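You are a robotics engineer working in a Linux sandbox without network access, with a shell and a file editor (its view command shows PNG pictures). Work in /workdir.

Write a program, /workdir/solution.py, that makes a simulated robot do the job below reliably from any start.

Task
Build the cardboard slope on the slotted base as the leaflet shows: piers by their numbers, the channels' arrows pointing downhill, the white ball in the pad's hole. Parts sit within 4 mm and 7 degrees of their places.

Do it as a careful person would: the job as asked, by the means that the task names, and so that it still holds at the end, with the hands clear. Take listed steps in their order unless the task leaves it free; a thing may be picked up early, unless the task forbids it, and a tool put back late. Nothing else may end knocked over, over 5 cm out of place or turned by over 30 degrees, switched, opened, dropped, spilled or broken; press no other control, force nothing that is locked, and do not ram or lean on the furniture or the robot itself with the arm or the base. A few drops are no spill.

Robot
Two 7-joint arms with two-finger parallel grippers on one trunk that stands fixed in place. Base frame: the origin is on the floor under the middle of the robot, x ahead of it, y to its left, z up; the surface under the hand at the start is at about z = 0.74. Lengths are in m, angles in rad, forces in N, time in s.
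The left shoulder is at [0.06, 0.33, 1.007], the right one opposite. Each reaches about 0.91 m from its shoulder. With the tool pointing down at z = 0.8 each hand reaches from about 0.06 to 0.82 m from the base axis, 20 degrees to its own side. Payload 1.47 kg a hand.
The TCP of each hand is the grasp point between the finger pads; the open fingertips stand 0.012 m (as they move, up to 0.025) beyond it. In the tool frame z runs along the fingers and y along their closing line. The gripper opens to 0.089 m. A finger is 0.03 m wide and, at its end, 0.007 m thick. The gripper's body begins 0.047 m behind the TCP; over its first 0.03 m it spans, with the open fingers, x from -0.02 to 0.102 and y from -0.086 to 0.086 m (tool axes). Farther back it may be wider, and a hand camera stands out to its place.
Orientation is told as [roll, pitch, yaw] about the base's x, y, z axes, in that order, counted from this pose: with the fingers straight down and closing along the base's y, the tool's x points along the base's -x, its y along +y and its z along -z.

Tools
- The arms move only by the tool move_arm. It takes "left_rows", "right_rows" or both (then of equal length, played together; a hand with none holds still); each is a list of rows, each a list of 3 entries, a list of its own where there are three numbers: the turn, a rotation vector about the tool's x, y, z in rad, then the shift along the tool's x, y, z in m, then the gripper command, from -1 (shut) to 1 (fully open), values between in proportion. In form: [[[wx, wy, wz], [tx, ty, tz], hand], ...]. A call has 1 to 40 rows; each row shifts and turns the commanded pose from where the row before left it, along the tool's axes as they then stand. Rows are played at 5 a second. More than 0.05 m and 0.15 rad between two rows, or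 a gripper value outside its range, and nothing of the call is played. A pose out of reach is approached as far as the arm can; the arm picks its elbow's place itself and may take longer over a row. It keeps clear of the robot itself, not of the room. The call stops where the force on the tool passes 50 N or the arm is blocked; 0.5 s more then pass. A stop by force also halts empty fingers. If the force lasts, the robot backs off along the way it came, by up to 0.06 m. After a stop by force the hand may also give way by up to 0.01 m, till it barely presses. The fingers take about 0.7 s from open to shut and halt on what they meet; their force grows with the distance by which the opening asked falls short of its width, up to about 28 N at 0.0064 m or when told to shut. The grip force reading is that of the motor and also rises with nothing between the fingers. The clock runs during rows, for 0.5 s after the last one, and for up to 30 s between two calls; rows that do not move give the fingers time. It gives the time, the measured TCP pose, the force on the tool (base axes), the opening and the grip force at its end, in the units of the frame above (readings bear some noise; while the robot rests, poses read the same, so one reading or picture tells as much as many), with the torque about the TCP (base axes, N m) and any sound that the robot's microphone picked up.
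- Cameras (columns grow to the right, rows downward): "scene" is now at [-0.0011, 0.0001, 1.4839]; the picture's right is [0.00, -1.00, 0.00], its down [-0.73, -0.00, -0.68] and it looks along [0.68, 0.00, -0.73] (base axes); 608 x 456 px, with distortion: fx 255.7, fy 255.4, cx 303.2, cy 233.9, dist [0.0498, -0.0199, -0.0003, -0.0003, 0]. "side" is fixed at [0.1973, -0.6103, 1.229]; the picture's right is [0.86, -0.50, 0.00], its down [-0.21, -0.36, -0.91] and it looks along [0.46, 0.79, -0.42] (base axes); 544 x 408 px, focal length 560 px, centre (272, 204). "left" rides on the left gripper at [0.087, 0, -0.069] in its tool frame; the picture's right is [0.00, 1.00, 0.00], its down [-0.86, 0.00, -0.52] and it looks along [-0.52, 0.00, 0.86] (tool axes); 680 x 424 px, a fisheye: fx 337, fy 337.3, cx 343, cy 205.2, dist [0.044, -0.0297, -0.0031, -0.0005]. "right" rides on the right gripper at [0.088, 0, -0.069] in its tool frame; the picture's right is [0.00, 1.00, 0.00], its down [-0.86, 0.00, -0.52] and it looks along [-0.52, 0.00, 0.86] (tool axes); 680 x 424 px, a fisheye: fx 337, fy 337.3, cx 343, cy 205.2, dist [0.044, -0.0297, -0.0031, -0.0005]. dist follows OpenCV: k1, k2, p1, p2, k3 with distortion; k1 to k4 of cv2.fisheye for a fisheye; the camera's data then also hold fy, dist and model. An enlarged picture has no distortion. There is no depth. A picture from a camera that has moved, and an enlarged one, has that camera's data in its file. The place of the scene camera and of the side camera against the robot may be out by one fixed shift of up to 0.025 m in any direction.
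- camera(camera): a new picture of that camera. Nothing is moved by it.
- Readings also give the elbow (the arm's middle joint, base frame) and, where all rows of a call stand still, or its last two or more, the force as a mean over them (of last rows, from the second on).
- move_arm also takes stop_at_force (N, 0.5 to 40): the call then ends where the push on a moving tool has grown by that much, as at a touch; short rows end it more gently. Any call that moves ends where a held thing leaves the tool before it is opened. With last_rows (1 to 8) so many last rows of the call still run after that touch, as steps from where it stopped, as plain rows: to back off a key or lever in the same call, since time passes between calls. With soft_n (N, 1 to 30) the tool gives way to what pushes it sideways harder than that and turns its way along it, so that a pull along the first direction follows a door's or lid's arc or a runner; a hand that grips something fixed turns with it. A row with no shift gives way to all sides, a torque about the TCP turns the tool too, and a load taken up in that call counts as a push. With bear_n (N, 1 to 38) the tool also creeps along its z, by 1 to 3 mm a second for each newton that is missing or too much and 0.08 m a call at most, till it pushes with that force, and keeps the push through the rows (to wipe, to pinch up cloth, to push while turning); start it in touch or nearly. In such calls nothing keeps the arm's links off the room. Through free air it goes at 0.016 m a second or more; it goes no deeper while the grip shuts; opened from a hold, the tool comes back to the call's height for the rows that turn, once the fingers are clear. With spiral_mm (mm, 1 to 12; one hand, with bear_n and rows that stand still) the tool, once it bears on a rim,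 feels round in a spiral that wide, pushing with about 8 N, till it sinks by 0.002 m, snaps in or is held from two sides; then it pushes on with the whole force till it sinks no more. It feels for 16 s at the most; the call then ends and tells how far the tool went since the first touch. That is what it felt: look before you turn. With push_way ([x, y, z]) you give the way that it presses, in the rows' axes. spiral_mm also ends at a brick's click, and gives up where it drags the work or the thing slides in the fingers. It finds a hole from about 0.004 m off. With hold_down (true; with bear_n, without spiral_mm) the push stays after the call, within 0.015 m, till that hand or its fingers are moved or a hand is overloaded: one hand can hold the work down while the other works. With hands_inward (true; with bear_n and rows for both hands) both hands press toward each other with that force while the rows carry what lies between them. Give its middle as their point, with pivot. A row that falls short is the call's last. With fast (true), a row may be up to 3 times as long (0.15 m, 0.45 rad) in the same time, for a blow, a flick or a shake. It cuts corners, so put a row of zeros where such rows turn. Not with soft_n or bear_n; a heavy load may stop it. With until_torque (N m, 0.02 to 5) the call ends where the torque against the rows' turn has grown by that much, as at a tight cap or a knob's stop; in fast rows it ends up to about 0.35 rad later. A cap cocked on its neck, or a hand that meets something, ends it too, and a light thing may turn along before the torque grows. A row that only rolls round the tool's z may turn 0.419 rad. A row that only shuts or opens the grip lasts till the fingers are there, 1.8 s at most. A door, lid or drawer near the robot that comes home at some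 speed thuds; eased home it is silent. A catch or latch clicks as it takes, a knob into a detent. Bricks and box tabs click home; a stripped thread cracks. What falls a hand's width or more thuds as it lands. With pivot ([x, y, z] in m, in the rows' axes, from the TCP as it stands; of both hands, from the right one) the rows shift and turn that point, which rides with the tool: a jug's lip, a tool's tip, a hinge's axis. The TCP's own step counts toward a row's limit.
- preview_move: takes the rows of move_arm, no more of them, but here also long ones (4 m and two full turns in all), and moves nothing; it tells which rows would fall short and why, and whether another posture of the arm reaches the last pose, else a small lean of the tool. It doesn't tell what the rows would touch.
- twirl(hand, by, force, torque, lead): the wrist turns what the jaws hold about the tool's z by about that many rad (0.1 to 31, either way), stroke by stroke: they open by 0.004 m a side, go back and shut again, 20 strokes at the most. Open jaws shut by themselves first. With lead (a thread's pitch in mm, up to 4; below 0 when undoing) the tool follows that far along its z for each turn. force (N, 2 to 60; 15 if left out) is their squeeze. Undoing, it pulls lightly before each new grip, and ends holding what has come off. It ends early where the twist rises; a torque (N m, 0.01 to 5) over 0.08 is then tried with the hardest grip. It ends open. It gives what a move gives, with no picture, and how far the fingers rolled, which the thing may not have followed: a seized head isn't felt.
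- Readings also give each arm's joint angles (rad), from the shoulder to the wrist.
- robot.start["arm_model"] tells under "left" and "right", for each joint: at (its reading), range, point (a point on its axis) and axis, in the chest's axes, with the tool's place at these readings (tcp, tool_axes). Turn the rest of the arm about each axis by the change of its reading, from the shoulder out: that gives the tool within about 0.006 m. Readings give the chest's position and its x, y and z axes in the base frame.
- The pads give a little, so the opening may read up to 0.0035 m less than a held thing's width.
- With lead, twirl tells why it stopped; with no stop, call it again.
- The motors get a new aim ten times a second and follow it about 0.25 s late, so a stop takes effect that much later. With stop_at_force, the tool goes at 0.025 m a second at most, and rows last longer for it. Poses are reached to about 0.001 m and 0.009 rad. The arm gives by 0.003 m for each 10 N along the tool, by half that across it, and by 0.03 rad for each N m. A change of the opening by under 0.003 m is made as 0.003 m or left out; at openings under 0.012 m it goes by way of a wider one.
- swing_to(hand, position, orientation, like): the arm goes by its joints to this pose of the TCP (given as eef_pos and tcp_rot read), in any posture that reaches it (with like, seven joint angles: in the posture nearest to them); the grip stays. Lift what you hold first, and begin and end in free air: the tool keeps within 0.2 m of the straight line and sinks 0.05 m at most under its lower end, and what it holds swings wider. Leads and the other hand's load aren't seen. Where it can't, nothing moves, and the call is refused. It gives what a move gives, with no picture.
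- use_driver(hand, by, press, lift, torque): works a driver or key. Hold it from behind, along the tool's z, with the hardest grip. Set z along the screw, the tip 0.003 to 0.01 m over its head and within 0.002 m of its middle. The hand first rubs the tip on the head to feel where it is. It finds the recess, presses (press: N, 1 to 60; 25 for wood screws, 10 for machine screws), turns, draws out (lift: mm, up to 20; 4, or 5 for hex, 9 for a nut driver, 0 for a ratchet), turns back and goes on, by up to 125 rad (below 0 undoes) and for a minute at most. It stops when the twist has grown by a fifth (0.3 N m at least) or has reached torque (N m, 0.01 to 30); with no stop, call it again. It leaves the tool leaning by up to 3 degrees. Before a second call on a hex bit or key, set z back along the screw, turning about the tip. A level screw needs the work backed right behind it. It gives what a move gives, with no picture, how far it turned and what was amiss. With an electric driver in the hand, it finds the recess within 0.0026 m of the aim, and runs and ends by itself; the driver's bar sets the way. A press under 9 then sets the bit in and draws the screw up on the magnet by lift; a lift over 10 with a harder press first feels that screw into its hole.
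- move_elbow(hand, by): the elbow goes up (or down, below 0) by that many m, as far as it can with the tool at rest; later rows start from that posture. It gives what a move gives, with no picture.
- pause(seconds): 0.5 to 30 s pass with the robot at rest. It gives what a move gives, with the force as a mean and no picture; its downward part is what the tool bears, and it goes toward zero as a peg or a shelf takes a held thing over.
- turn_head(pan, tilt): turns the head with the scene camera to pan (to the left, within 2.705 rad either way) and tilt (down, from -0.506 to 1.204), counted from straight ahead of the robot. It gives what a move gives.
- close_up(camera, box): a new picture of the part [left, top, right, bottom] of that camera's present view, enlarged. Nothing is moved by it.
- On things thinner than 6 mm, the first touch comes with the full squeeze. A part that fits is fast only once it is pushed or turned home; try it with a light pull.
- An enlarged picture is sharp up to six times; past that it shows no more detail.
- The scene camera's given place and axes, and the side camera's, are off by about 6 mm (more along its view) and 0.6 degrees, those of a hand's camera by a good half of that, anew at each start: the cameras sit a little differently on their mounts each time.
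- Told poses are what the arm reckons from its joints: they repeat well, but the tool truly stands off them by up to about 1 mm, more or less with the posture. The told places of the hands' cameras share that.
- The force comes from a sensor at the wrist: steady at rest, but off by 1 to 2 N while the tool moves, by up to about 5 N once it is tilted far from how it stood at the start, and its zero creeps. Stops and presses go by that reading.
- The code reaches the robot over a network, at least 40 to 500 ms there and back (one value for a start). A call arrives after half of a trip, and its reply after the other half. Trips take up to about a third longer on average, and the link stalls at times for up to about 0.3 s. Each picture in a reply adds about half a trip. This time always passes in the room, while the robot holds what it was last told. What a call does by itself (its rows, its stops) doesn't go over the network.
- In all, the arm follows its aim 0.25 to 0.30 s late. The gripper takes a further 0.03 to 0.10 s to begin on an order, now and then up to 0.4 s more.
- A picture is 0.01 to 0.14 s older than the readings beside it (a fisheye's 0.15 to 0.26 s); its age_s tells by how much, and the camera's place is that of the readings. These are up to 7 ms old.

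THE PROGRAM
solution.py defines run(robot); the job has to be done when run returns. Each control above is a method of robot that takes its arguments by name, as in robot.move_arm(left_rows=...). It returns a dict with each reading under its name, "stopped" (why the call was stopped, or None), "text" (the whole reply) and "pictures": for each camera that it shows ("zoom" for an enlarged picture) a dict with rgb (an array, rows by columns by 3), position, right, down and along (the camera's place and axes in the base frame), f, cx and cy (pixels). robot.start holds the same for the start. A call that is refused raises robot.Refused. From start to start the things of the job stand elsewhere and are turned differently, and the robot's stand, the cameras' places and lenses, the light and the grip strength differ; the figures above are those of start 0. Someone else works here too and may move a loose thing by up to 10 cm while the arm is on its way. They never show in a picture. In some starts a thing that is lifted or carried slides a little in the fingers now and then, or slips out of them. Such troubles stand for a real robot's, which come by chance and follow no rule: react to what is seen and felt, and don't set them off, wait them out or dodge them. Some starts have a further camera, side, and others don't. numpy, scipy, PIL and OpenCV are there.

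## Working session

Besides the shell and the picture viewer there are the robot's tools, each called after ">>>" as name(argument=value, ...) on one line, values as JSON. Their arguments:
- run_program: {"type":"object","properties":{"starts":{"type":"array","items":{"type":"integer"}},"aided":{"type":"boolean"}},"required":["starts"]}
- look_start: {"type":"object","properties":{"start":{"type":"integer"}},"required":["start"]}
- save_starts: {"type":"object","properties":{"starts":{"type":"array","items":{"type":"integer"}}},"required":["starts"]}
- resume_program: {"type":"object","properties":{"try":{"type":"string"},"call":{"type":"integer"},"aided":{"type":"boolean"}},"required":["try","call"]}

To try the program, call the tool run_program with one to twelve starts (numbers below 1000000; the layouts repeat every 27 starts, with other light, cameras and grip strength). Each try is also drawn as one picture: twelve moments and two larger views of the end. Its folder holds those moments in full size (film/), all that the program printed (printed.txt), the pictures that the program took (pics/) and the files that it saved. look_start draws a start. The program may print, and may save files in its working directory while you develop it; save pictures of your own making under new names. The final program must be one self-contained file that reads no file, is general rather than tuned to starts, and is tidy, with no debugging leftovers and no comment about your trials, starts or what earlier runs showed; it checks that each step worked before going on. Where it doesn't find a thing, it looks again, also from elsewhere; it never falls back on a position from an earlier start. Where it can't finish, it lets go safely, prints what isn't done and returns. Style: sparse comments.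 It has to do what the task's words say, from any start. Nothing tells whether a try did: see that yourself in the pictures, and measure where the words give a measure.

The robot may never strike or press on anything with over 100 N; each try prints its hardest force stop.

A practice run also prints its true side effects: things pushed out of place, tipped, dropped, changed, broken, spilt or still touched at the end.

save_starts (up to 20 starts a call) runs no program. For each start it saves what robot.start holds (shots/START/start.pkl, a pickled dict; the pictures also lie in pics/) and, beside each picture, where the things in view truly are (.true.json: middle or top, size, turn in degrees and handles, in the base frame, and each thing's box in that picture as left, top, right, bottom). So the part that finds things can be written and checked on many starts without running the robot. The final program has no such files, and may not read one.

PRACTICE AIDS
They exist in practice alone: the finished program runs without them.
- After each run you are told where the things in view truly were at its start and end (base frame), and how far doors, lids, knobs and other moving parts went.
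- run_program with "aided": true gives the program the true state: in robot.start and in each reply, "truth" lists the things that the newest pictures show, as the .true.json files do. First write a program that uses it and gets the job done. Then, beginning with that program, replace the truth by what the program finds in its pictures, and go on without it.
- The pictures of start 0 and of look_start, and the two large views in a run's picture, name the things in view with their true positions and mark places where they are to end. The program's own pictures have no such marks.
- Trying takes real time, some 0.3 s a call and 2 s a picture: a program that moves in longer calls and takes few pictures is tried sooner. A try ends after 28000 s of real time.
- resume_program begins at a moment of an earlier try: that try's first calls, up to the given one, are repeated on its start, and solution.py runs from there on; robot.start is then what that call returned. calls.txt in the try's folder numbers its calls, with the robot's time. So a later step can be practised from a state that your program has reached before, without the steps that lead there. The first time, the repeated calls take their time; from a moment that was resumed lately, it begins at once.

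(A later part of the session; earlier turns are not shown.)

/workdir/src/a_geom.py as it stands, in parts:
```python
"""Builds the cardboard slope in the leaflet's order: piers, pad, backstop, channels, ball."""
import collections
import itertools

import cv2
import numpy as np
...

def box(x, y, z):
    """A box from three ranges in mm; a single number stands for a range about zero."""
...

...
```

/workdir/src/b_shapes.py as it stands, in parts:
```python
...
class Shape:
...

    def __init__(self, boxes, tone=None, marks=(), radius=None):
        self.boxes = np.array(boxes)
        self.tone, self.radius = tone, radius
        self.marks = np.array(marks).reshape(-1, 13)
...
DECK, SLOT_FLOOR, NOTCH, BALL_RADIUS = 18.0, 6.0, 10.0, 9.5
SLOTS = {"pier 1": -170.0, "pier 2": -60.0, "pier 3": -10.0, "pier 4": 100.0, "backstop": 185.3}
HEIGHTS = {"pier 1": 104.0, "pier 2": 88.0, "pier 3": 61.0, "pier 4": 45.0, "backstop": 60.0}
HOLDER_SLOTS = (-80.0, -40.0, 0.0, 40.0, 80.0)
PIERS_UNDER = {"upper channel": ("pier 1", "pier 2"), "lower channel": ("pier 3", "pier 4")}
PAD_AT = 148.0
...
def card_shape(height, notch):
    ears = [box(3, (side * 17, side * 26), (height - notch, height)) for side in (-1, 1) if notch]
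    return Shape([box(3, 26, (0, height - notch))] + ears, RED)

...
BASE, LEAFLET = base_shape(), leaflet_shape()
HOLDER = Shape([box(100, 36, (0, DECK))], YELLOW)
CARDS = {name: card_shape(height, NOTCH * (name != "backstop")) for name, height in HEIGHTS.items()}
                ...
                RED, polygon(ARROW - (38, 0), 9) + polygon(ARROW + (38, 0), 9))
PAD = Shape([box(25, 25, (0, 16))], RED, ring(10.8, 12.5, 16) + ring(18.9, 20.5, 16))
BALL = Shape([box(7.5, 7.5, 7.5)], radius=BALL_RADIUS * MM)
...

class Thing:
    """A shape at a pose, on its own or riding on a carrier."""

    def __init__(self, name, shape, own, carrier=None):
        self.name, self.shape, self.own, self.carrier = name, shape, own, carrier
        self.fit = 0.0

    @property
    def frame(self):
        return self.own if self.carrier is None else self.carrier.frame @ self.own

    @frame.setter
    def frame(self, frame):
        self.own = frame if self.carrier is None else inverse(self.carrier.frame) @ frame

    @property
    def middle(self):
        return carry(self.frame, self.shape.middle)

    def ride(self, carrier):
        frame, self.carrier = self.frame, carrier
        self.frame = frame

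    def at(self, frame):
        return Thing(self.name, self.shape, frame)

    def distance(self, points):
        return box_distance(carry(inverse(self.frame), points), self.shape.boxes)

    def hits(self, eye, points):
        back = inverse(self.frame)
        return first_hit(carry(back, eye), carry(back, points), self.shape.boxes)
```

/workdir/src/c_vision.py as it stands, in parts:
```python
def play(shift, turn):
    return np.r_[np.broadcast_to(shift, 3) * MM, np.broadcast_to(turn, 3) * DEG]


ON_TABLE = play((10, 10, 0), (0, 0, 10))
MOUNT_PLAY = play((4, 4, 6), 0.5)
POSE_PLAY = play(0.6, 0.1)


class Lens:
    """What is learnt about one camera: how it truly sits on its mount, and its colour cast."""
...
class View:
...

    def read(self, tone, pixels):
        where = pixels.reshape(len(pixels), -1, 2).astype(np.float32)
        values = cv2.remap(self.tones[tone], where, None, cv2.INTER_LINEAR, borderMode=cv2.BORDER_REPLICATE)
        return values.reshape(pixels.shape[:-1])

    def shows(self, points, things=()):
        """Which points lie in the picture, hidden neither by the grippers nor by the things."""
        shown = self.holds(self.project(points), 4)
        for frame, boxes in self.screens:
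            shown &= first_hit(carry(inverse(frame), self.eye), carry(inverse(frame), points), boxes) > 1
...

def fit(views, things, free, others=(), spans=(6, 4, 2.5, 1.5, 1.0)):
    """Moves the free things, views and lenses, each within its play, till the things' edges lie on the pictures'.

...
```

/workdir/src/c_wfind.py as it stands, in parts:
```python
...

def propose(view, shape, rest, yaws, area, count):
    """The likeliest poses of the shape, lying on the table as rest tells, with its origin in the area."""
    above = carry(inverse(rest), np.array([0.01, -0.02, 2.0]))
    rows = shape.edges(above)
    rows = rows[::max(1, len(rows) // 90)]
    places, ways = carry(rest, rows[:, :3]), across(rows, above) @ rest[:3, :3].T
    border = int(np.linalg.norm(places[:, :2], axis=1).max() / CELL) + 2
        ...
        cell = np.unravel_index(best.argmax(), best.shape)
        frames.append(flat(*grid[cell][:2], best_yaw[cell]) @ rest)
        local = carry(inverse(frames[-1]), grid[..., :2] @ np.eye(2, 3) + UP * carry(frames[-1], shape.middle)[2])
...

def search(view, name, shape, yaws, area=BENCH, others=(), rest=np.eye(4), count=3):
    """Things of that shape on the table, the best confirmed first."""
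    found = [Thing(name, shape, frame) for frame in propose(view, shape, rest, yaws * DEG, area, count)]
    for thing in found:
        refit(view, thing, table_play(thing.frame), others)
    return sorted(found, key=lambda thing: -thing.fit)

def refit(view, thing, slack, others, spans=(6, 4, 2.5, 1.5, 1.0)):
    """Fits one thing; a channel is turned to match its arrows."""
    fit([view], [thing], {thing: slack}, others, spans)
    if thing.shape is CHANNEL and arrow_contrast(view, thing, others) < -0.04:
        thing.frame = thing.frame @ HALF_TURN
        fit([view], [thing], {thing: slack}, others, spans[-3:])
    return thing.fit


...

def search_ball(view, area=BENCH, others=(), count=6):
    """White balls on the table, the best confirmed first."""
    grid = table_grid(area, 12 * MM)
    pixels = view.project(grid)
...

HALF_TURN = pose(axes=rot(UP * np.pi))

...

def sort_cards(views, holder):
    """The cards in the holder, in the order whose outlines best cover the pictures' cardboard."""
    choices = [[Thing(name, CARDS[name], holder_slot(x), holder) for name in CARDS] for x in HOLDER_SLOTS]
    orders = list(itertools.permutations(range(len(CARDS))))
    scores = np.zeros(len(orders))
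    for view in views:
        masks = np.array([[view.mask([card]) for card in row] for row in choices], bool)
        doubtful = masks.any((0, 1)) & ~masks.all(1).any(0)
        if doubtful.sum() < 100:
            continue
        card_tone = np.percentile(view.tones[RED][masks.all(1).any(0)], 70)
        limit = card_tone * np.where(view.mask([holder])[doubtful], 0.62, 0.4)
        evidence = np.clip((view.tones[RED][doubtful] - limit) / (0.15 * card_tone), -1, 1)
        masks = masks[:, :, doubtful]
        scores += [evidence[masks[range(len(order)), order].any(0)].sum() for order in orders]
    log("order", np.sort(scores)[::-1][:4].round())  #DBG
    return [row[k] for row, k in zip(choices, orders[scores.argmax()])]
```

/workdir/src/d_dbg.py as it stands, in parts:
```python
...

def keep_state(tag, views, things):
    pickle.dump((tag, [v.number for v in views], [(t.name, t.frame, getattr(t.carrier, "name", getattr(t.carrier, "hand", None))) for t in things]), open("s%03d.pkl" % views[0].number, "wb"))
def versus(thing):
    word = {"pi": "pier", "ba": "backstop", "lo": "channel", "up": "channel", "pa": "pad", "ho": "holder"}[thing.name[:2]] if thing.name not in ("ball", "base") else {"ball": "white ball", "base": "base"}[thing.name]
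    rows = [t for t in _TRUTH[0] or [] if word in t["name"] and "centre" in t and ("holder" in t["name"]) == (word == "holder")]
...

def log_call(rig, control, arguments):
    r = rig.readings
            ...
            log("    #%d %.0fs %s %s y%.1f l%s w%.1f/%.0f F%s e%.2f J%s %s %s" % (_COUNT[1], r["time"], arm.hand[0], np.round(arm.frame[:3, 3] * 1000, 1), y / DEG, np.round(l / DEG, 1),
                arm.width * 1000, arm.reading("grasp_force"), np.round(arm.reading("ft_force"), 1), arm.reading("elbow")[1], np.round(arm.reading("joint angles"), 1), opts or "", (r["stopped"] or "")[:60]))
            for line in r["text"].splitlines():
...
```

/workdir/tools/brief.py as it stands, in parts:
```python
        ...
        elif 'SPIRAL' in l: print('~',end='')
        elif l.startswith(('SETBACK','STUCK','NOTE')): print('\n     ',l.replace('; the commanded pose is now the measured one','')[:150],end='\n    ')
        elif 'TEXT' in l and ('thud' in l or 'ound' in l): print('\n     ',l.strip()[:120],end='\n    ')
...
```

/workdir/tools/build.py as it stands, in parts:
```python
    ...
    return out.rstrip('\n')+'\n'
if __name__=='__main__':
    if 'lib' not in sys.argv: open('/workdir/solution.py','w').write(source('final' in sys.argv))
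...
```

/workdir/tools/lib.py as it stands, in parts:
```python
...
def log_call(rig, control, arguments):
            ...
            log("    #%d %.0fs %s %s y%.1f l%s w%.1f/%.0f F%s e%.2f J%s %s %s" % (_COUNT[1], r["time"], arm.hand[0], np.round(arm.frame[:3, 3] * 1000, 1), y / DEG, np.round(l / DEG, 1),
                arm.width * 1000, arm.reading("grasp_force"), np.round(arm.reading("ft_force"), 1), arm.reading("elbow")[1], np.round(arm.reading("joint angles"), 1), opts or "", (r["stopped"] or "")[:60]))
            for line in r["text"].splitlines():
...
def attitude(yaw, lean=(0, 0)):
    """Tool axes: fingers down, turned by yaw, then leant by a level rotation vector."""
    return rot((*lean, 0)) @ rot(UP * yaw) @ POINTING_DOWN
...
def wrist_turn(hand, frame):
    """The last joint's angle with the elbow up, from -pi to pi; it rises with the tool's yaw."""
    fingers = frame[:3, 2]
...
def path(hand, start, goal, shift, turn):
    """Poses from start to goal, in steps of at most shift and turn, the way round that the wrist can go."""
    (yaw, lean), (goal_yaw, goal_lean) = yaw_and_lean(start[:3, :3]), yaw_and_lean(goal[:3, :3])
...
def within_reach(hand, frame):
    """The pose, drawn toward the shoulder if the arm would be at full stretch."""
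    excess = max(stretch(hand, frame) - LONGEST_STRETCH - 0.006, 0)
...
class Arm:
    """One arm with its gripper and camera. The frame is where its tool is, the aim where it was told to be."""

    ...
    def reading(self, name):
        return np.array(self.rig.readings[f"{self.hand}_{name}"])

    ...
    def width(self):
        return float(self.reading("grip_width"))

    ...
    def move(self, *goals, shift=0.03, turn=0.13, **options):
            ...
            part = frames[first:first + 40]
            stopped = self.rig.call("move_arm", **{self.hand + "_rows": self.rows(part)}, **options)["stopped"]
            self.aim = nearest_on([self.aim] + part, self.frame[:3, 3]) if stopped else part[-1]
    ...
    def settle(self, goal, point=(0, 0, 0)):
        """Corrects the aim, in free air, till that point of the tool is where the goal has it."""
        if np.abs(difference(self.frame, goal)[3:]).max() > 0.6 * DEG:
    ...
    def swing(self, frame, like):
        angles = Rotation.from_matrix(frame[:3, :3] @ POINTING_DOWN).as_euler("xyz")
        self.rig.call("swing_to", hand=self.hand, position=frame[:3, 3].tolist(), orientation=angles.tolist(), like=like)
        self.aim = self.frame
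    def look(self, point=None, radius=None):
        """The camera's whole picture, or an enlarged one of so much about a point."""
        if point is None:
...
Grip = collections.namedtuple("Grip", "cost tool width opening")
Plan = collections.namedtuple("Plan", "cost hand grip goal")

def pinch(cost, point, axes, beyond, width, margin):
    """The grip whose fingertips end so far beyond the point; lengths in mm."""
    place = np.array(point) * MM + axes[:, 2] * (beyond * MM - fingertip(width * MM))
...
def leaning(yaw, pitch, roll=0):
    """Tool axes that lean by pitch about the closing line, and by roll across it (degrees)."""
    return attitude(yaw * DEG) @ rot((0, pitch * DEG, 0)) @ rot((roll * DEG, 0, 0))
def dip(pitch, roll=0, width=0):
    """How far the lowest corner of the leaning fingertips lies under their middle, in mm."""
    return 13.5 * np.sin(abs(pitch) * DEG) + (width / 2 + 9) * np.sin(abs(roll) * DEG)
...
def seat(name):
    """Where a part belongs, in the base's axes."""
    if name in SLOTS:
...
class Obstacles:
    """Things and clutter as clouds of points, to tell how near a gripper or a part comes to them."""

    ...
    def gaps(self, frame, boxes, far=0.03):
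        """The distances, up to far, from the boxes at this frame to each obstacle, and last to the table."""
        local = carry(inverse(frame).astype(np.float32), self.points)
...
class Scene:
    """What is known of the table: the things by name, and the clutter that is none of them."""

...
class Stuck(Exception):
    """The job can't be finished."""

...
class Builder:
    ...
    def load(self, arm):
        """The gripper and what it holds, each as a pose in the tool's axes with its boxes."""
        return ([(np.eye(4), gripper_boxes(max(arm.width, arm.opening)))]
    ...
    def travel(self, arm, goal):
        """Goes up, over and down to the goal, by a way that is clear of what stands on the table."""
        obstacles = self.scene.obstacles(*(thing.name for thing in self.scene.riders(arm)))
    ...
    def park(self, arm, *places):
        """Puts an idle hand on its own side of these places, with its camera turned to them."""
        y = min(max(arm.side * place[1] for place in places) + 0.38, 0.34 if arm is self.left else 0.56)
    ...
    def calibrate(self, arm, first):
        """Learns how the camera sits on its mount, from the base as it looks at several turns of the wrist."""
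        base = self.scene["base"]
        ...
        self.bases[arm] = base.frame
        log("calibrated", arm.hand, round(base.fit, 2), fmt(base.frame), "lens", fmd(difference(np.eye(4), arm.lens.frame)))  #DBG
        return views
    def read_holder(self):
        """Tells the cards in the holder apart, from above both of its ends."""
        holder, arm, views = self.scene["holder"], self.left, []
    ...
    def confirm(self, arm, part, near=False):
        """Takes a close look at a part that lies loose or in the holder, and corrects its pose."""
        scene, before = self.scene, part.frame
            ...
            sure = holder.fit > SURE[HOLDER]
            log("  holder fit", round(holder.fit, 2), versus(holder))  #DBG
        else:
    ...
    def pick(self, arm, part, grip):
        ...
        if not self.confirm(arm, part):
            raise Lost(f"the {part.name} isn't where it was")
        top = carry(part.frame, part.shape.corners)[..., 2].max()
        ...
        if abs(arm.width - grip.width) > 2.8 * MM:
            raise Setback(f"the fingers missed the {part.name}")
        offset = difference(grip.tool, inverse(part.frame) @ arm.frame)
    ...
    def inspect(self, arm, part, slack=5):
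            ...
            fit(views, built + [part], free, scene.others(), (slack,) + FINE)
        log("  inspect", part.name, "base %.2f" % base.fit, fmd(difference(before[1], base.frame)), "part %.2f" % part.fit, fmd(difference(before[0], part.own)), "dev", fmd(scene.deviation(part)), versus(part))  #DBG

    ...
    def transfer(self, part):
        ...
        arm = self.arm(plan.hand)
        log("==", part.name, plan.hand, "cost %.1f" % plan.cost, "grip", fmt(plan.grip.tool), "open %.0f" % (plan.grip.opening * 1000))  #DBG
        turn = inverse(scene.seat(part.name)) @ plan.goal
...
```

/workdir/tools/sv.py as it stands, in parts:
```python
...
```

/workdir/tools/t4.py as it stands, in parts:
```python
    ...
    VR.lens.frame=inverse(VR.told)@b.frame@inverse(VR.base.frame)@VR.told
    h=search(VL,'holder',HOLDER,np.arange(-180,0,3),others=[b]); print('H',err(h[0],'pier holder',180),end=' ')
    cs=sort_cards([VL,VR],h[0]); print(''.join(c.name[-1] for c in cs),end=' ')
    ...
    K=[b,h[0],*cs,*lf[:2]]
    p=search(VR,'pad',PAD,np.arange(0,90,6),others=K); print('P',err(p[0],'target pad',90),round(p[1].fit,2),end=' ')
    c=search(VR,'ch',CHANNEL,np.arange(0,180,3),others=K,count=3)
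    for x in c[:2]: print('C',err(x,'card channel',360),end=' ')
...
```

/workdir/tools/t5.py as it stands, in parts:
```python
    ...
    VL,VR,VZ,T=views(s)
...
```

```bash
cd /workdir && cp -r src src_v1 && python - <<'E'
import re
def sub(f,a,b,n=1):
    s=open('src/'+f).read(); assert s.count(a)>=1,(f,a); open('src/'+f,'w').write(s.replace(a,b) if n==0 else s.replace(a,b,n))
sub('a_geom.py','import collections\nimport itertools\n','import collections\nimport functools\nimport itertools\n')
sub('a_geom.py','''def box(x, y, z):''','''def signed(*values):
    return [sign * value for value in values for sign in (1, -1)[:1 + bool(value)]]


def box(x, y, z):''')
# Thing
s=open('src/b_shapes.py').read()
i=s.index('class Thing:')
s=s[:i]+'''class Thing:
    """A shape at a pose, on its own or riding on a carrier. If it isn't known, the pose is where it was last."""

    def __init__(self, name, shape, own, carrier=None):
        self.name, self.shape, self.own, self.carrier = name, shape, own, carrier
        self.fit, self.known = 0.0, False

    @property
    def frame(self):
        return self.own if self.carrier is None else self.carrier.frame @ self.own

    @frame.setter
    def frame(self, frame):
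        self.own = frame if self.carrier is None else inverse(self.carrier.frame) @ frame

    @property
    def middle(self):
        return carry(self.frame, self.shape.middle)

    def at(self, own, carrier=None):
        return Thing(self.name, self.shape, own, carrier)

    def put(self, spot, known=True):
        self.own, self.carrier, self.known = spot.own, spot.carrier, known

    def offset(self, spot):
        """The step from the spot's middle to the thing's, by the nearest of the poses that look the same."""
        middle = pose(self.shape.middle)
        steps = [difference(spot.frame @ middle, self.frame @ turn @ middle) for turn in self.shape.turns]
        return min(steps, key=lambda step: np.linalg.norm(step[3:])) * np.repeat((1, self.shape is not BALL), 3)

    def is_at(self, spot, shift=3, turn=4):
        return bool(np.all(np.abs(self.offset(spot)) < play(shift, turn)))

    def distance(self, points):
        return box_distance(carry(inverse(self.frame), points), self.shape.boxes)

    def hits(self, eye, points):
        back = inverse(self.frame)
        return first_hit(carry(back, eye), carry(back, points), self.shape.boxes)


'''
s=s.replace('def __init__(self, boxes, tone=None, marks=(), radius=None):\n        self.boxes = np.array(boxes)\n','def __init__(self, boxes, tone=None, marks=(), radius=None, folds=1):\n        self.boxes = np.array(boxes)\n        self.turns = np.array([pose(axes=rot(UP * 2 * np.pi * k / folds)) for k in range(folds)])\n')
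s=s.replace('+ ears, RED)','+ ears, RED, folds=2)').replace('(0, DECK))], YELLOW)','(0, DECK))], YELLOW, folds=2)').replace('ring(18.9, 20.5, 16))','ring(18.9, 20.5, 16), folds=4)')
open('src/b_shapes.py','w').write(s)
sub('c_vision.py','''def play(shift, turn):
    return np.r_[np.broadcast_to(shift, 3) * MM, np.broadcast_to(turn, 3) * DEG]


''','')
sub('a_geom.py','''def signed(''','''def play(shift, turn):
    """Bounds for a step, from mm and degrees."""
    return np.r_[np.broadcast_to(shift, 3) * MM, np.broadcast_to(turn, 3) * DEG]


def signed(''')
E
cat > src/e_arm.py <<'E'
class Setback(Exception):
    """A step didn't work out, so the part is tried again."""


class Lost(Setback):
    """The part has slipped from the fingers or isn't where it was."""


class Stuck(Exception):
    """The job can't be finished."""


def attitude(yaw, lean=(0, 0)):
    """Tool axes: fingers down, turned by yaw, then leant by a level rotation vector."""
    return rot((*lean, 0)) @ rot(UP * yaw) @ POINTING_DOWN


def yaw_and_lean(axes):
    lean = unit(np.cross(-UP, axes[:, 2])) * np.arccos(np.clip(-axes[2, 2], -1, 1))
    return yaw_of(rot(-lean) @ axes @ POINTING_DOWN), lean[:2]


SHOULDERS = {"left": np.array([0.06, 0.33, 1.007]), "right": np.array([0.06, -0.33, 1.007])}
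WIDEST = 0.089
LONGEST_STRETCH = 0.628


def azimuth(hand, point):
    return np.arctan2(point[1] - SHOULDERS[hand][1], point[0] - SHOULDERS[hand][0])


def arm_line(hand, frames):
    """The way from the shoulder to the tool's axis at the wrist, along the tool's x, y and z."""
    x, y, z = np.einsum("...ji,...j->i...", frames[..., :3, :3], frames[..., :3, 3] - SHOULDERS[hand])
    return x, y, z - 0.247


def stretch(hand, frames):
    """How far the wrist joint is from the shoulder."""
    x, y, z = arm_line(hand, frames)
    return np.hypot(np.hypot(x, y) - 0.076, z)


def wrist_turn(hand, frames):
    """The last joint's angle with the elbow up, from -pi to pi; it rises with the tool's yaw."""
    x, y, _ = arm_line(hand, frames)
    return np.arctan2(y, x)


def path(hand, start, goal, shift, turn):
    """Poses from start to goal, in steps of at most shift and turn, the way round that the wrist can go."""
    (yaw, lean), (goal_yaw, goal_lean) = yaw_and_lean(start[:3, :3]), yaw_and_lean(goal[:3, :3])
    swing = (goal_yaw - yaw + np.pi) % (2 * np.pi) - np.pi
    side = 1 if hand == "left" else -1
    turns = [(side * wrist_turn(hand, frame) + np.pi + 0.3) % (2 * np.pi) for frame in (start, goal)]
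    swing += 2 * np.pi * np.round((side * (turns[1] - turns[0]) - swing) / (2 * np.pi))
    way = goal[:3, 3] - start[:3, 3]
    count = int(np.ceil(max(np.linalg.norm(way) / shift, (abs(swing) + np.linalg.norm(goal_lean - lean)) / turn, 1)))
    return [pose(start[:3, 3] + t * way, attitude(yaw + t * swing, lean + t * (goal_lean - lean)))
            for t in np.arange(1, count + 1) / count]


def within_reach(hand, frame):
    """The pose, drawn toward the shoulder if the arm would be at full stretch."""
    excess = max(stretch(hand, frame) - LONGEST_STRETCH - 0.006, 0)
    return shifted(frame, 1.05 * excess * unit((SHOULDERS[hand] + 0.247 * frame[:3, 2] - frame[:3, 3]) * (1, 1, 0)))


def nearest_on(frames, point):
    """The pose along a line of poses that is nearest to the point, and the row that it lies in."""
    poses = [nudged(a, t * difference(a, b)) for a, b in zip(frames, frames[1:]) for t in np.linspace(0, 1, 11)]
    index = np.argmin([np.linalg.norm(frame[:3, 3] - point) for frame in poses])
    return poses[index], index // 11


class Arm:
    """One arm with its gripper and camera. The frame is where its tool is, the aim where it was told to be."""

    def __init__(self, rig, hand):
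        self.rig, self.hand = rig, hand
        self.side = 1 if hand == "left" else -1
        self.aim, self.opening, self.part = self.frame, WIDEST, None
        self.lens = Lens()
        self.sight = View(rig.readings["pictures"][hand], self.lens)
        self.mount = inverse(self.frame) @ self.sight.told

    def reading(self, name):
        return np.array(self.rig.readings[f"{self.hand}_{name}"])

    @property
    def frame(self):
        axes = Rotation.from_euler("xyz", self.reading("tcp_rot")).as_matrix() @ POINTING_DOWN
        return pose(self.reading("eef_pos"), axes)

    @property
    def width(self):
        return float(self.reading("grip_width"))

    @property
    def grips_something(self):
        return self.width > self.opening + 1.2 * MM and self.reading("grasp_force") > 3

    def load(self):
        """The gripper and what it holds, each as a pose in the tool's axes with its boxes."""
        held = [(self.part.own, self.part.shape.boxes)] if self.part else []
        return [(np.eye(4), gripper_boxes(max(self.width, self.opening)))] + held

    def rows(self, frames):
        grip = float(np.clip(2 * self.opening / WIDEST - 1, -1, 1))
        steps = [difference(a, b) for a, b in zip(frames, frames[1:])]
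        return [[step[3:].tolist(), step[:3].tolist(), grip] for step in steps]

    def move(self, *goals, shift=0.03, turn=0.13, **options):
        """Goes through the goals; returns why it was stopped on the way, or None."""
        route = [self.aim]
        for goal in goals:
            route += path(self.hand, route[-1], goal, shift, turn)
        for first in range(0, len(route) - 1, 40):
            frames = [self.aim] + route[first + 1:first + 41]
            stopped = self.rig.call("move_arm", **{self.hand + "_rows": self.rows(frames)}, **options)["stopped"]
            reached, row = nearest_on(frames, self.frame[:3, 3])
            self.aim = reached if stopped else frames[-1]
            astray = np.any(np.abs(difference(self.aim, self.frame)) > play(8, 3))
            if astray or "bear_n" in options or "measured one" in (stopped or ""):
                self.aim = self.frame
            if self.part and not self.grips_something:
                part, self.part = self.part, None
                part.put(part.at(frames[max(row - 4, 0)] @ part.own), known=False)
                raise Lost(f"the {part.name} slipped from the fingers")
            if stopped:
                return stopped
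            if astray and "bear_n" not in options:
                raise Setback(f"the {self.hand} arm fell short")
        return None

    def go(self, *goals, **options):
        stopped = self.move(*goals, **options)
        if stopped:
            raise Setback(f"the {self.hand} arm was stopped: {stopped}")

    def step(self, by, **options):
        return self.move(shifted(self.aim, by), **options)

    def settle(self, goal, point):
        """Corrects the aim, in free air, till that point of the tool is where the goal has it."""
        if np.abs(difference(self.frame, goal)[3:]).max() > 0.6 * DEG:
            self.move(goal @ inverse(self.frame) @ self.aim, shift=0.01)
        for _ in range(3):
            miss = (carry(goal, point) - carry(self.frame, point)) / MM
            if np.all(np.abs(miss) < (0.65, 0.65, 1.5)):
                break
            self.step(np.round(miss - 0.1 * np.sign(miss)) * MM, shift=0.01)

    def grip(self, opening):
        self.opening = max(opening, 0)
        self.move(self.aim)

    def release(self, spot, known=True):
        self.part.put(spot, known)
        self.part = None
        self.grip(self.width + 6 * MM)

    def swing(self, frame, last_joint):
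        """Goes by its joints to the pose, with the elbow up; if that is refused, it goes there in a line."""
        like = [float(angle) for angle in (-self.side * azimuth(self.hand, frame[:3, 3]), 0.2, 0, 1.7, 0, 1.3, last_joint)]
        angles = Rotation.from_matrix(frame[:3, :3] @ POINTING_DOWN).as_euler("xyz")
        try:
            self.rig.call("swing_to", hand=self.hand, position=frame[:3, 3].tolist(), orientation=angles.tolist(), like=like)
            self.aim = self.frame
        except self.rig.robot.Refused:
            log("NOTE swing refused")  #DBG
            self.go(frame)

    def look(self, point=None, radius=None):
        """The camera's whole picture, or an enlarged one of so much about a point."""
        if radius is None:
            reply = self.rig.robot.camera(camera=self.hand)
        else:
            self.sight.told = self.frame @ self.mount
            half = np.clip(self.sight.focal[0] * np.arctan2(radius, np.linalg.norm(point - self.sight.eye)), 55, 200)
            middle = np.clip(self.sight.project(point), half, self.sight.size - half)
            frame = [int(edge) for edge in np.r_[middle - half, middle + half]]
            reply = self.rig.robot.close_up(camera=self.hand, box=frame)
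        picture = reply["pictures"][self.hand if radius is None else "zoom"]
        view = View(picture, self.lens, [(arm.frame, gripper_boxes(arm.width)) for arm in self.rig.arms])
        keep_view(self.hand, picture, view, reply)  #DBG
        return view


class Rig:
    def __init__(self, robot):
        self.robot, self.readings = robot, robot.start
        self.arms = [Arm(self, hand) for hand in HANDS]

    def call(self, control, **arguments):
        self.readings = getattr(self.robot, control)(**arguments)
        log_call(self, control, arguments)  #DBG
        return self.readings


E
cat > src/f_plan.py <<'E'
# A grip's tool is its pose in the part's axes; held is the same once the fingers have squared the part.
Grip = collections.namedtuple("Grip", "cost tool held width opening")
Plan = collections.namedtuple("Plan", "cost hand grip goal")


def leaning(yaw, pitch, roll=0):
    """Tool axes that lean by pitch about the closing line, and by roll across it (degrees)."""
    return attitude(yaw * DEG) @ rot((0, pitch * DEG, 0)) @ rot((roll * DEG, 0, 0))


def pinch(cost, point, angles, beyond, width, margin):
    """The grip whose fingertips end so far beyond the point; lengths in mm."""
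    tool, held = (pose(np.array(point) * MM, axes) @ pose(UP * (beyond * MM - fingertip(width * MM)))
                  for axes in (leaning(*angles), leaning(*angles[:2])))
    return Grip(cost, tool, held, width * MM, (width + 2 * margin) * MM)


def dip(pitch, roll=0, width=0):
    """How far the lowest corner of the leaning fingertips lies under their middle, in mm."""
    return 13.5 * np.sin(abs(pitch) * DEG) + (width / 2 + 9) * np.sin(abs(roll) * DEG)


def card_grips(card):
    """By the faces over the top or a side; and, for a card that has fallen over, by the sides."""
    top = card.boxes[0, 1, 2] / MM
    for yaw, pitch, depth in itertools.product((90, -90), signed(0, 10, 20, 28, 35, 45), (30, 24, 18, 13)):
        yield pinch(abs(pitch) / 8 + (30 - depth) / 6, (0, 0, top - depth / 2), (yaw, pitch), depth / 2, 6, 7)
    for yaw, pitch, z in itertools.product((90, -90), signed(35, 45, 55, 70, 90, 110, 130), (top - 10, top / 2)):
        yield pinch(9 + abs(pitch) / 20, (0, -15 * np.sign(leaning(yaw, pitch)[1, 2]), z), (yaw, pitch), 8, 6, 6)
    for yaw, pitch, z in itertools.product((0, 180), range(-170, 190, 10), (top - 10, top / 2, 12)):
        yield pinch(16, (0, 0, z), (yaw, pitch), 8, 52, 5)
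        if 35 < abs(pitch) < 145:
            over = -np.sign(leaning(yaw, pitch)[0, 2]) * (dip(abs(pitch) - 90) - 2)
            for extra, margin in ((0, 5), (2, 2.5)):
                yield pinch(18 + extra, (over, 0, z), (yaw, pitch), 0, 52, margin)


def channel_grips(channel):
    """Across both walls, also with the hand rolled away from what stands beside it; or by one wall."""
    for yaw, pitch, along in itertools.product((0, 180), signed(0, 8, 16, 24), signed(0, 15, 30, 50)):
        cost = abs(pitch) / 5 + (along / 22) ** 2
        for extra, low, margin in ((0, 5, 6), (1, 5, 3), (2, 9.5, 3), (4, 9.5, 1.5)):
            yield pinch(cost + extra, (along, 0, max(low, 3 + dip(pitch))), (yaw, pitch), 0, 30, margin)
        for roll in signed(10, 18, 25):
            yield pinch(cost + 20 + abs(roll) / 4, (along, 0, 2 + dip(pitch, roll, 33)), (yaw, pitch, roll), 0, 30, 5)
        for side in (-1, 1):
            yield pinch(cost + 30, (along, 13.5 * side, 11 + dip(pitch)), (yaw, pitch), 0, 3, 4)


def pad_grips(pad):
    for yaw, pitch, (extra, margin) in itertools.product(range(0, 360, 90), signed(0, 10, 20), ((0, 6), (1, 3))):
        yield pinch(abs(pitch) / 3 + extra, (0, 0, 7 + dip(pitch)), (yaw, pitch), 0, 50, margin)
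        yield pinch(abs(pitch) / 3 + extra + 20, (0, 0, 3 + dip(pitch * 1.5)), (yaw, pitch * 1.5), 0, 50, margin)


def ball_grips(ball):
    for yaw, pitch, aside in itertools.product(range(0, 360, 15), signed(0, 12, 22, 32, 42, 52), signed(0, 5, 8)):
        if dip(pitch) - aside * np.sin(pitch * DEG) + 5 * np.cos(pitch * DEG) < BALL_RADIUS - 1:
            for extra, margin in ((0, 7), (1.5, 3)):
                point = leaning(yaw, pitch)[:, 0] * aside
                yield pinch(abs(pitch) / 8 + abs(aside) / 5 + extra, point, (yaw, pitch), 5, 2 * BALL_RADIUS, margin)


@functools.lru_cache(maxsize=None)
def grips(shape):
    """The grips on a shape that leave it clear of the knuckles."""
    maker = {CHANNEL: channel_grips, PAD: pad_grips, BALL: ball_grips}.get(shape, card_grips)
    return [grip for grip in maker(shape) if shape is BALL
            or box_distance(carry(inverse(grip.held), shape.points[::3]), gripper_boxes(grip.width + 2 * MM)).min() > -MM]


def seat(name):
    """Where a part belongs, in the base's axes."""
    if name in SLOTS:
        return pose((SLOTS[name] * MM, 0, SLOT_FLOOR * MM))
    if name == "pad":
        return pose((PAD_AT * MM, 0, DECK * MM))
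    if name == "ball":
        return pose((PAD_AT * MM, 0, (DECK + 16 + 6.9) * MM))
    high, low = (np.array([SLOTS[pier] + 3, 0, SLOT_FLOOR + HEIGHTS[pier] - NOTCH]) * MM for pier in PIERS_UNDER[name])
    slope = rot((0, np.arctan2(high[2] - low[2], low[0] - high[0]), 0))
    return pose((high + low) / 2, slope) @ pose((-2.5 * MM, 0, -6 * MM))


def like_turns(shape, holds):
    """For each hold, the turns that the part may have at its goal; a ball's leave the tool nearly upright."""
    if shape is not BALL:
        return np.repeat(shape.turns[:, None], len(holds), 1)
    backs = np.array([pose(axes=hold[:3, :3].T) for hold in holds])
    return np.array([pose(axes=leaning(yaw, pitch)) @ backs for pitch in signed(0, 10) for yaw in (0, 180)])


def posture_cost(hand, frames):
    """Grows as the arm nears the end of its reach or of its wrist's turn, and as the tool leans."""
    length, spare, upright = stretch(hand, frames), np.pi - np.abs(wrist_turn(hand, frames)), -frames[..., 2, 2]
    wrist = frames[..., :3, 3] - 0.247 * frames[..., :3, 2]
    barred = (length > LONGEST_STRETCH) | (length < 0.27) | (spare < 0.32) | (upright < 0.49) | (wrist[..., 1] > 0.45)
    cost = (np.maximum(length - 0.595, 0) / 0.012) ** 2 + 3 * np.maximum(0.7 - spare, 0) + 4 * (1 - upright)
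    return np.where(barred, np.inf, cost)


class Obstacles:
    """Things and clutter as clouds of points, to tell how near a gripper or a part comes to them."""

    def __init__(self, things, clutter):
        clouds = [carry(thing.frame, thing.shape.points) for thing in things]
        clouds.append(np.concatenate([clutter * (1, 1, 0) + UP * (TABLE + z * MM) for z in (4, 12, 20)]))
        self.owners = np.repeat(np.arange(len(clouds)), [len(cloud) for cloud in clouds])
        self.points = np.concatenate(clouds).astype(np.float32)
        self.count, self.known = len(clouds), {}

    def gaps(self, frame, boxes, far=0.03):
        """The distances, up to far, from the boxes at this frame to each obstacle, and last to the table."""
        local = carry(inverse(frame).astype(np.float32), self.points)
        near = ((local > boxes[:, 0].min(0) - far) & (local < boxes[:, 1].max(0) + far)).all(1)
        gaps = np.full(self.count, far)
        np.minimum.at(gaps, self.owners[near], box_distance(local[near], boxes.astype(np.float32)))
        return np.r_[gaps, lowest(frame, boxes) - TABLE]

    def crowding(self, frame, opening):
        key = (*np.round(frame, 4).flat, opening)
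        if key not in self.known:
            gaps = self.gaps(frame, gripper_boxes(opening), 0.008) / MM
            self.known[key] = np.inf if gaps.min() < 0.6 else (np.maximum(6 - gaps[:-1], 0) ** 2).sum() / 8
        return self.known[key]


def best_plan(part, goals, obstacles, failed=(), limit=np.inf):
    """The cheapest hand and grip that take the part to one of the goals, which come with costs of their own."""
    choice, spots = grips(part.shape), list(goals)
    starts = part.frame @ np.array([grip.tool for grip in choice])
    holds = np.array([grip.held for grip in choice])
    turns = like_turns(part.shape, holds)
    ends = np.array([spot.frame @ turns @ holds for spot in spots]).reshape(-1, *turns.shape)
    costs = np.array([posture_cost(hand, starts) + posture_cost(hand, ends)
                      + 0.2 * np.abs(wrist_turn(hand, ends) - wrist_turn(hand, starts)) for hand in HANDS])
    costs += np.array([grip.cost for grip in choice]) + np.array(list(goals.values()))[:, None, None]
    for hand, tool in failed:
        costs[HANDS.index(hand)] += 25 * (np.abs(starts - tool).max((1, 2)) < 0.12)
    best, at_start = Plan(limit, None, None, None), {}
    for h, s, t, g in zip(*np.unravel_index(costs.argsort(None), costs.shape)):
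        cost, grip = costs[h, s, t, g], choice[g]
        if cost >= best.cost:
            break
        if g not in at_start:
            at_start[g] = obstacles.crowding(starts[g], grip.opening)
        if cost + at_start[g] < best.cost:
            cost += at_start[g] + obstacles.crowding(ends[s, t, g], grip.width + 6 * MM)
            if cost < best.cost:
                best = Plan(cost, HANDS[h], grip, spots[s].at(spots[s].own @ turns[t, g], spots[s].carrier))
    return best if best.hand else None


E
```

```text
(no output)
```

```bash
cd /workdir && python - <<'E'
s=open('src/c_wfind.py').read()
i=s.index('HALF_TURN = ')
s=s[:i]+'''def sort_cards(views, holder):
    """The slots of the cards in the holder, in the order whose outlines best cover the pictures' cardboard."""
    choices = [[Thing(name, CARDS[name], slot, holder) for name in CARDS] for slot in HOLDER_SLOTS]
    orders = list(itertools.permutations(range(len(CARDS))))
    scores = np.zeros(len(orders))
    for view in views:
        masks = np.array([[view.mask([card]) for card in row] for row in choices], bool)
        doubtful = masks.any((0, 1)) & ~masks.all(1).any(0)
        if doubtful.sum() < 100:
            continue
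        card_tone = np.percentile(view.tones[RED][masks.all(1).any(0)], 70)
        limit = card_tone * np.where(view.mask([holder])[doubtful], 0.62, 0.4)
        evidence = np.clip((view.tones[RED][doubtful] - limit) / (0.15 * card_tone), -1, 1)
        masks = masks[:, :, doubtful]
        scores += [evidence[masks[range(len(order)), order].any(0)].sum() for order in orders]
    log("order", np.sort(scores)[::-1][:4].round())  #DBG
    return [row[k] for row, k in zip(choices, orders[scores.argmax()])]


def stray_cardboard(view, others):
    """By pixel: 1 for cardboard that is none of the known things, -1 for anything else, 0 on known cardboard."""
    def near(tone):
        return cv2.dilate(view.mask([other for other in others if other.shape.tone == tone]), np.ones((9, 9))) > 0

    evidence = np.clip((view.tones[RED] - np.where(near(YELLOW), 0.115, 0.075)) / 0.025, -1, 1)
    return np.float32(np.where(near(RED), np.minimum(evidence, 0), evidence))


def stray_spots(view, others, last):
    """Where on the table such cardboard shows, the nearest to the last place first."""
    grid = table_grid(BENCH, 10 * MM)
    level = cv2.blur(view.sample(stray_cardboard(view, others), grid), (7, 7))
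    count, labels = cv2.connectedComponents(np.uint8(level > 0.5))
    return sorted((grid[labels == k].mean(0) for k in range(1, count)), key=lambda spot: np.linalg.norm(spot - last))


def outline_scores(views, maps, halves, places, turns):
    """How much stray cardboard a box covers in the pictures at each of its poses, less what lies just round it."""
    scores = np.zeros(len(places))
    for size, weight in ((halves, 2), (halves + 4 * MM, -1)):
        counts = np.maximum(np.round(size / (6 * MM)).astype(int), 1)
        for axis in range(3):
            ticks = [(-1, 1) if k == axis else (np.arange(n) * 2 + 1) / n - 1 for k, n in enumerate(counts)]
            points = places[:, None] + (np.array(list(itertools.product(*ticks))) * size) @ turns.transpose(0, 2, 1)
            for view, evidence in zip(views, maps):
                facing = np.abs((turns[:, :, axis] * unit(places - view.eye)).sum(1))
                scores += weight * view.sample(evidence, points).mean(1) * facing * size.prod() / size[axis]
    sunk = np.maximum(TABLE - places[:, 2] + np.abs(turns[:, 2]) @ halves, 0)
    return scores / (halves.prod() / halves.min()) - sunk / 0.01


def rough_poses(views, maps, shape, point):
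    """Poses of the shape's box near the point whose outlines match the stray cardboard, by a random search."""
    random, halves = np.random.default_rng(0), shape.high - shape.middle
    places = random.uniform((-0.16, -0.16, 0), (0.16, 0.16, 0.12), (300, 300, 3)) + (*point[:2], TABLE)
    votes = sum(view.sample(evidence, places) for view, evidence in zip(views, maps))
    places = places[votes > len(views) / 2]
    if not len(places):
        return []
    places = places[random.integers(len(places), size=1500)]
    turns = Rotation.from_quat(random.normal(size=(len(places), 4))).as_matrix()
    scores = outline_scores(views, maps, halves, places, turns)
    for scale, count in zip(np.geomspace(1, 0.08, 60), np.geomspace(500, 60, 60).astype(int)):
        best = np.argsort(-scores)[:count]
        places, turns, scores = places[best], turns[best], scores[best]
        steps = random.normal(size=(count, 6)) * play(10, 20) * scale * (random.random((count, 6)) < 0.5)
        trial = places + np.einsum("nij,nj->ni", turns, steps[:, :3]), turns @ rot(steps[:, 3:])
        trial_scores = outline_scores(views, maps, halves, *trial)
        better = trial_scores > scores
        places[better], turns[better], scores[better] = trial[0][better], trial[1][better], trial_scores[better]
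    chosen = []
    for k in np.argsort(-scores):
        if all(np.linalg.norm(places[k] - places[j]) > 0.012 or np.abs(np.diag(turns[k].T @ turns[j])).min() < 0.96
               for j in chosen):
            chosen.append(k)
    return [pose(places[k], turns[k]) @ pose(-shape.middle) for k in chosen[:3]]


def search_fallen(views, part, others, point, guesses):
    """Poses of a cardboard part that may lie anyhow near the point, the best confirmed first."""
    shape, maps = part.shape, [stray_cardboard(view, others) for view in views]
    frames = rough_poses(views, [cv2.GaussianBlur(evidence, (0, 0), 2) for evidence in maps], shape, point)
    step = 90 if abs(np.diff(shape.high - shape.low)[1]) < 12 * MM else 180
    flips = [pose(shape.middle, rot((angle * DEG, 0, 0))) @ pose(-shape.middle) for angle in range(0, 360, step)]
    found = [part.at(frame) for frame in guesses + [frame @ flip for frame in frames for flip in flips]]
    for thing in found:
        refit(views, thing, play(6, 8), others)
        masks = [view.mask([thing]) > 0 for view in views]
        cover = sum(evidence[mask].sum() for evidence, mask in zip(maps, masks)) / max(np.sum(masks), 1)
        thing.fit *= np.clip(cover + 0.5, 0, 1)
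    return sorted(found, key=lambda thing: -thing.fit)


'''
s=s.replace('''def refit(view, thing, slack, others, spans=(6, 4, 2.5, 1.5, 1.0)):
    """Fits one thing; a channel is turned to match its arrows."""
    fit([view], [thing], {thing: slack}, others, spans)
    if thing.shape is CHANNEL and arrow_contrast(view, thing, others) < -0.04:
        thing.frame = thing.frame @ HALF_TURN
        fit([view], [thing], {thing: slack}, others, spans[-3:])
    return thing.fit
''','''def refit(views, thing, slack, others, spans=COARSE):
    """Fits one thing; a channel is turned to match its arrows."""
    fit(views, [thing], {thing: slack}, others, spans)
    if thing.shape is CHANNEL and sum(arrow_contrast(view, thing, others) for view in views) < -0.04:
        thing.frame = thing.frame @ pose(axes=rot(UP * np.pi))
        fit(views, [thing], {thing: slack}, others, FINE)
''').replace('refit(view, ','refit([view], ')
s=s.replace('def search(view, name, shape, yaws, area=BENCH, others=(), rest=np.eye(4), count=3):\n    """Things of that shape on the table, the best confirmed first."""\n    found = [Thing(name, shape, frame) for frame in propose(view, shape, rest, yaws * DEG, area, count)]\n    for thing in found:\n        refit([view], thing, table_play(thing.frame), others)',
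 'def search(view, thing, yaws, area, others):\n    """Poses of a thing that stands upright on the table, the best confirmed first."""\n    found = [thing.at(frame) for frame in propose(view, thing.shape, np.arange(*yaws) * DEG, area, 3)]\n    for candidate in found:\n        refit([view], candidate, table_play(candidate.frame), others)')
s=s.replace('''def propose(view, shape, rest, yaws, area, count):
    """The likeliest poses of the shape, lying on the table as rest tells, with its origin in the area."""
    above = carry(inverse(rest), np.array([0.01, -0.02, 2.0]))''','''def propose(view, shape, yaws, area, count):
    """The likeliest poses of the shape, upright on the table, with its origin in the area."""
    above = np.array([0.01, -0.02, 2.0])''').replace('places, ways = carry(rest, rows[:, :3]), across(rows, above) @ rest[:3, :3].T','places, ways = rows[:, :3], across(rows, above)').replace('best_yaw[cell]) @ rest)','best_yaw[cell]))')
s=s.replace('def search_ball(view, area=BENCH, others=(), count=6):','def search_ball(view, others, count=6):').replace('grid = table_grid(area, 12 * MM)','grid = table_grid(BENCH, 12 * MM)')
open('src/c_wfind.py','w').write(s)
s=open('src/c_vision.py').read()
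s=s.replace('POSE_PLAY = play(0.6, 0.1)\n','POSE_PLAY = play(0.6, 0.1)\nFINE = (3, 2, 1.5, 1.0)\nCOARSE = (6, 4, 2.5, 1.5, 1.0)\n').replace('spans=(6, 4, 2.5, 1.5, 1.0)','spans=COARSE')
s=s.replace('''    def read(self, tone, pixels):
        where = pixels.reshape(len(pixels), -1, 2).astype(np.float32)
        values = cv2.remap(self.tones[tone], where, None, cv2.INTER_LINEAR, borderMode=cv2.BORDER_REPLICATE)
        return values.reshape(pixels.shape[:-1])
''','''    def read(self, tone, pixels):
        where = pixels.reshape(len(pixels), -1, 2).astype(np.float32)
        values = cv2.remap(self.tones[tone], where, None, cv2.INTER_LINEAR, borderMode=cv2.BORDER_REPLICATE)
        return values.reshape(pixels.shape[:-1])

    def sample(self, image, points):
        """A map of the picture's size, read at a grid of points; 0 outside it."""
        return cv2.remap(image, self.project(points).astype(np.float32), None, cv2.INTER_LINEAR)
''')
open('src/c_vision.py','w').write(s)
s=open('src/b_shapes.py').read()
s=s.replace('HOLDER_SLOTS = (-80.0, -40.0, 0.0, 40.0, 80.0)','HOLDER_SLOTS = [pose((x * MM, 0, SLOT_FLOOR * MM)) for x in (-80, -40, 0, 40, 80)]')
open('src/b_shapes.py','w').write(s)
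E
cat > src/g_scene.py <<'E'
ORDER = ("pier 1", "pier 2", "pier 3", "pier 4", "pad", "backstop", "lower channel", "upper channel", "ball")
SHAPES = {"base": BASE, "holder": HOLDER, "leaflet 1": LEAFLET, "leaflet 2": LEAFLET, "pad": PAD,
          "lower channel": CHANNEL, "upper channel": CHANNEL, "ball": BALL, **CARDS}
# By shape: the yaws and the area to search, and the fit that a wide picture has to give.
SEARCHES = {BASE: ((-130, -49, 1.5), np.array([(0.42, -0.25), (0.78, 0.3)]), 0.6),
            LEAFLET: ((-110, -69, 1.5), np.array([(0.65, -0.8), (1.0, 0.3)]), 0.55),
            HOLDER: ((-180, 0, 3), BENCH, 0.45), PAD: ((0, 90, 6), BENCH, 0.33), CHANNEL: ((0, 180, 3), BENCH, 0.3)}


class Scene:
    """What is known of the table: the things by name, and the clutter that is none of them."""

    def __init__(self):
        self.things = {name: Thing(name, shape, flat(*BENCH.mean(0))) for name, shape in SHAPES.items()}
        self.clutter = np.zeros((0, 3))

    def __getitem__(self, name):
        return self.things[name]

    def others(self, *things):
        return [thing for thing in self.things.values()
                if thing not in things and thing.known and getattr(thing.carrier, "known", True)]

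    def riders(self, carrier):
        return [thing for thing in self.things.values() if thing.known and thing.carrier is carrier]

    def obstacles(self, *things):
        return Obstacles(self.others(*things), self.clutter)

    def seat(self, part):
        return part.at(seat(part.name), self["base"])

    def slots(self, part):
        return [part.at(slot, self["holder"]) for slot in HOLDER_SLOTS if part.name in CARDS and self["holder"].known]

    def in_place(self, part):
        return part.known and part.carrier is self["base"]

    def seek(self, thing, view):
        """Poses for the thing, upright on the table, but for those where its twin is known to be."""
        others = self.others(thing)
        if thing.shape is BALL:
            return [ball for ball in search_ball(view, others) if ball.fit > 0.43]
        if thing.shape not in SEARCHES:
            return []
        yaws, area, needed = SEARCHES[thing.shape]
        twins = [other for other in others if other.shape is thing.shape]
        return [found for found in search(view, thing, yaws, area, others) if found.fit > needed
                and all(twin.distance(found.middle) > 0.005 for twin in twins)
                and all(np.linalg.norm(twin.middle - found.middle) > 0.3 for twin in twins if twin.shape is LEAFLET)]

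    def rest(self, part):
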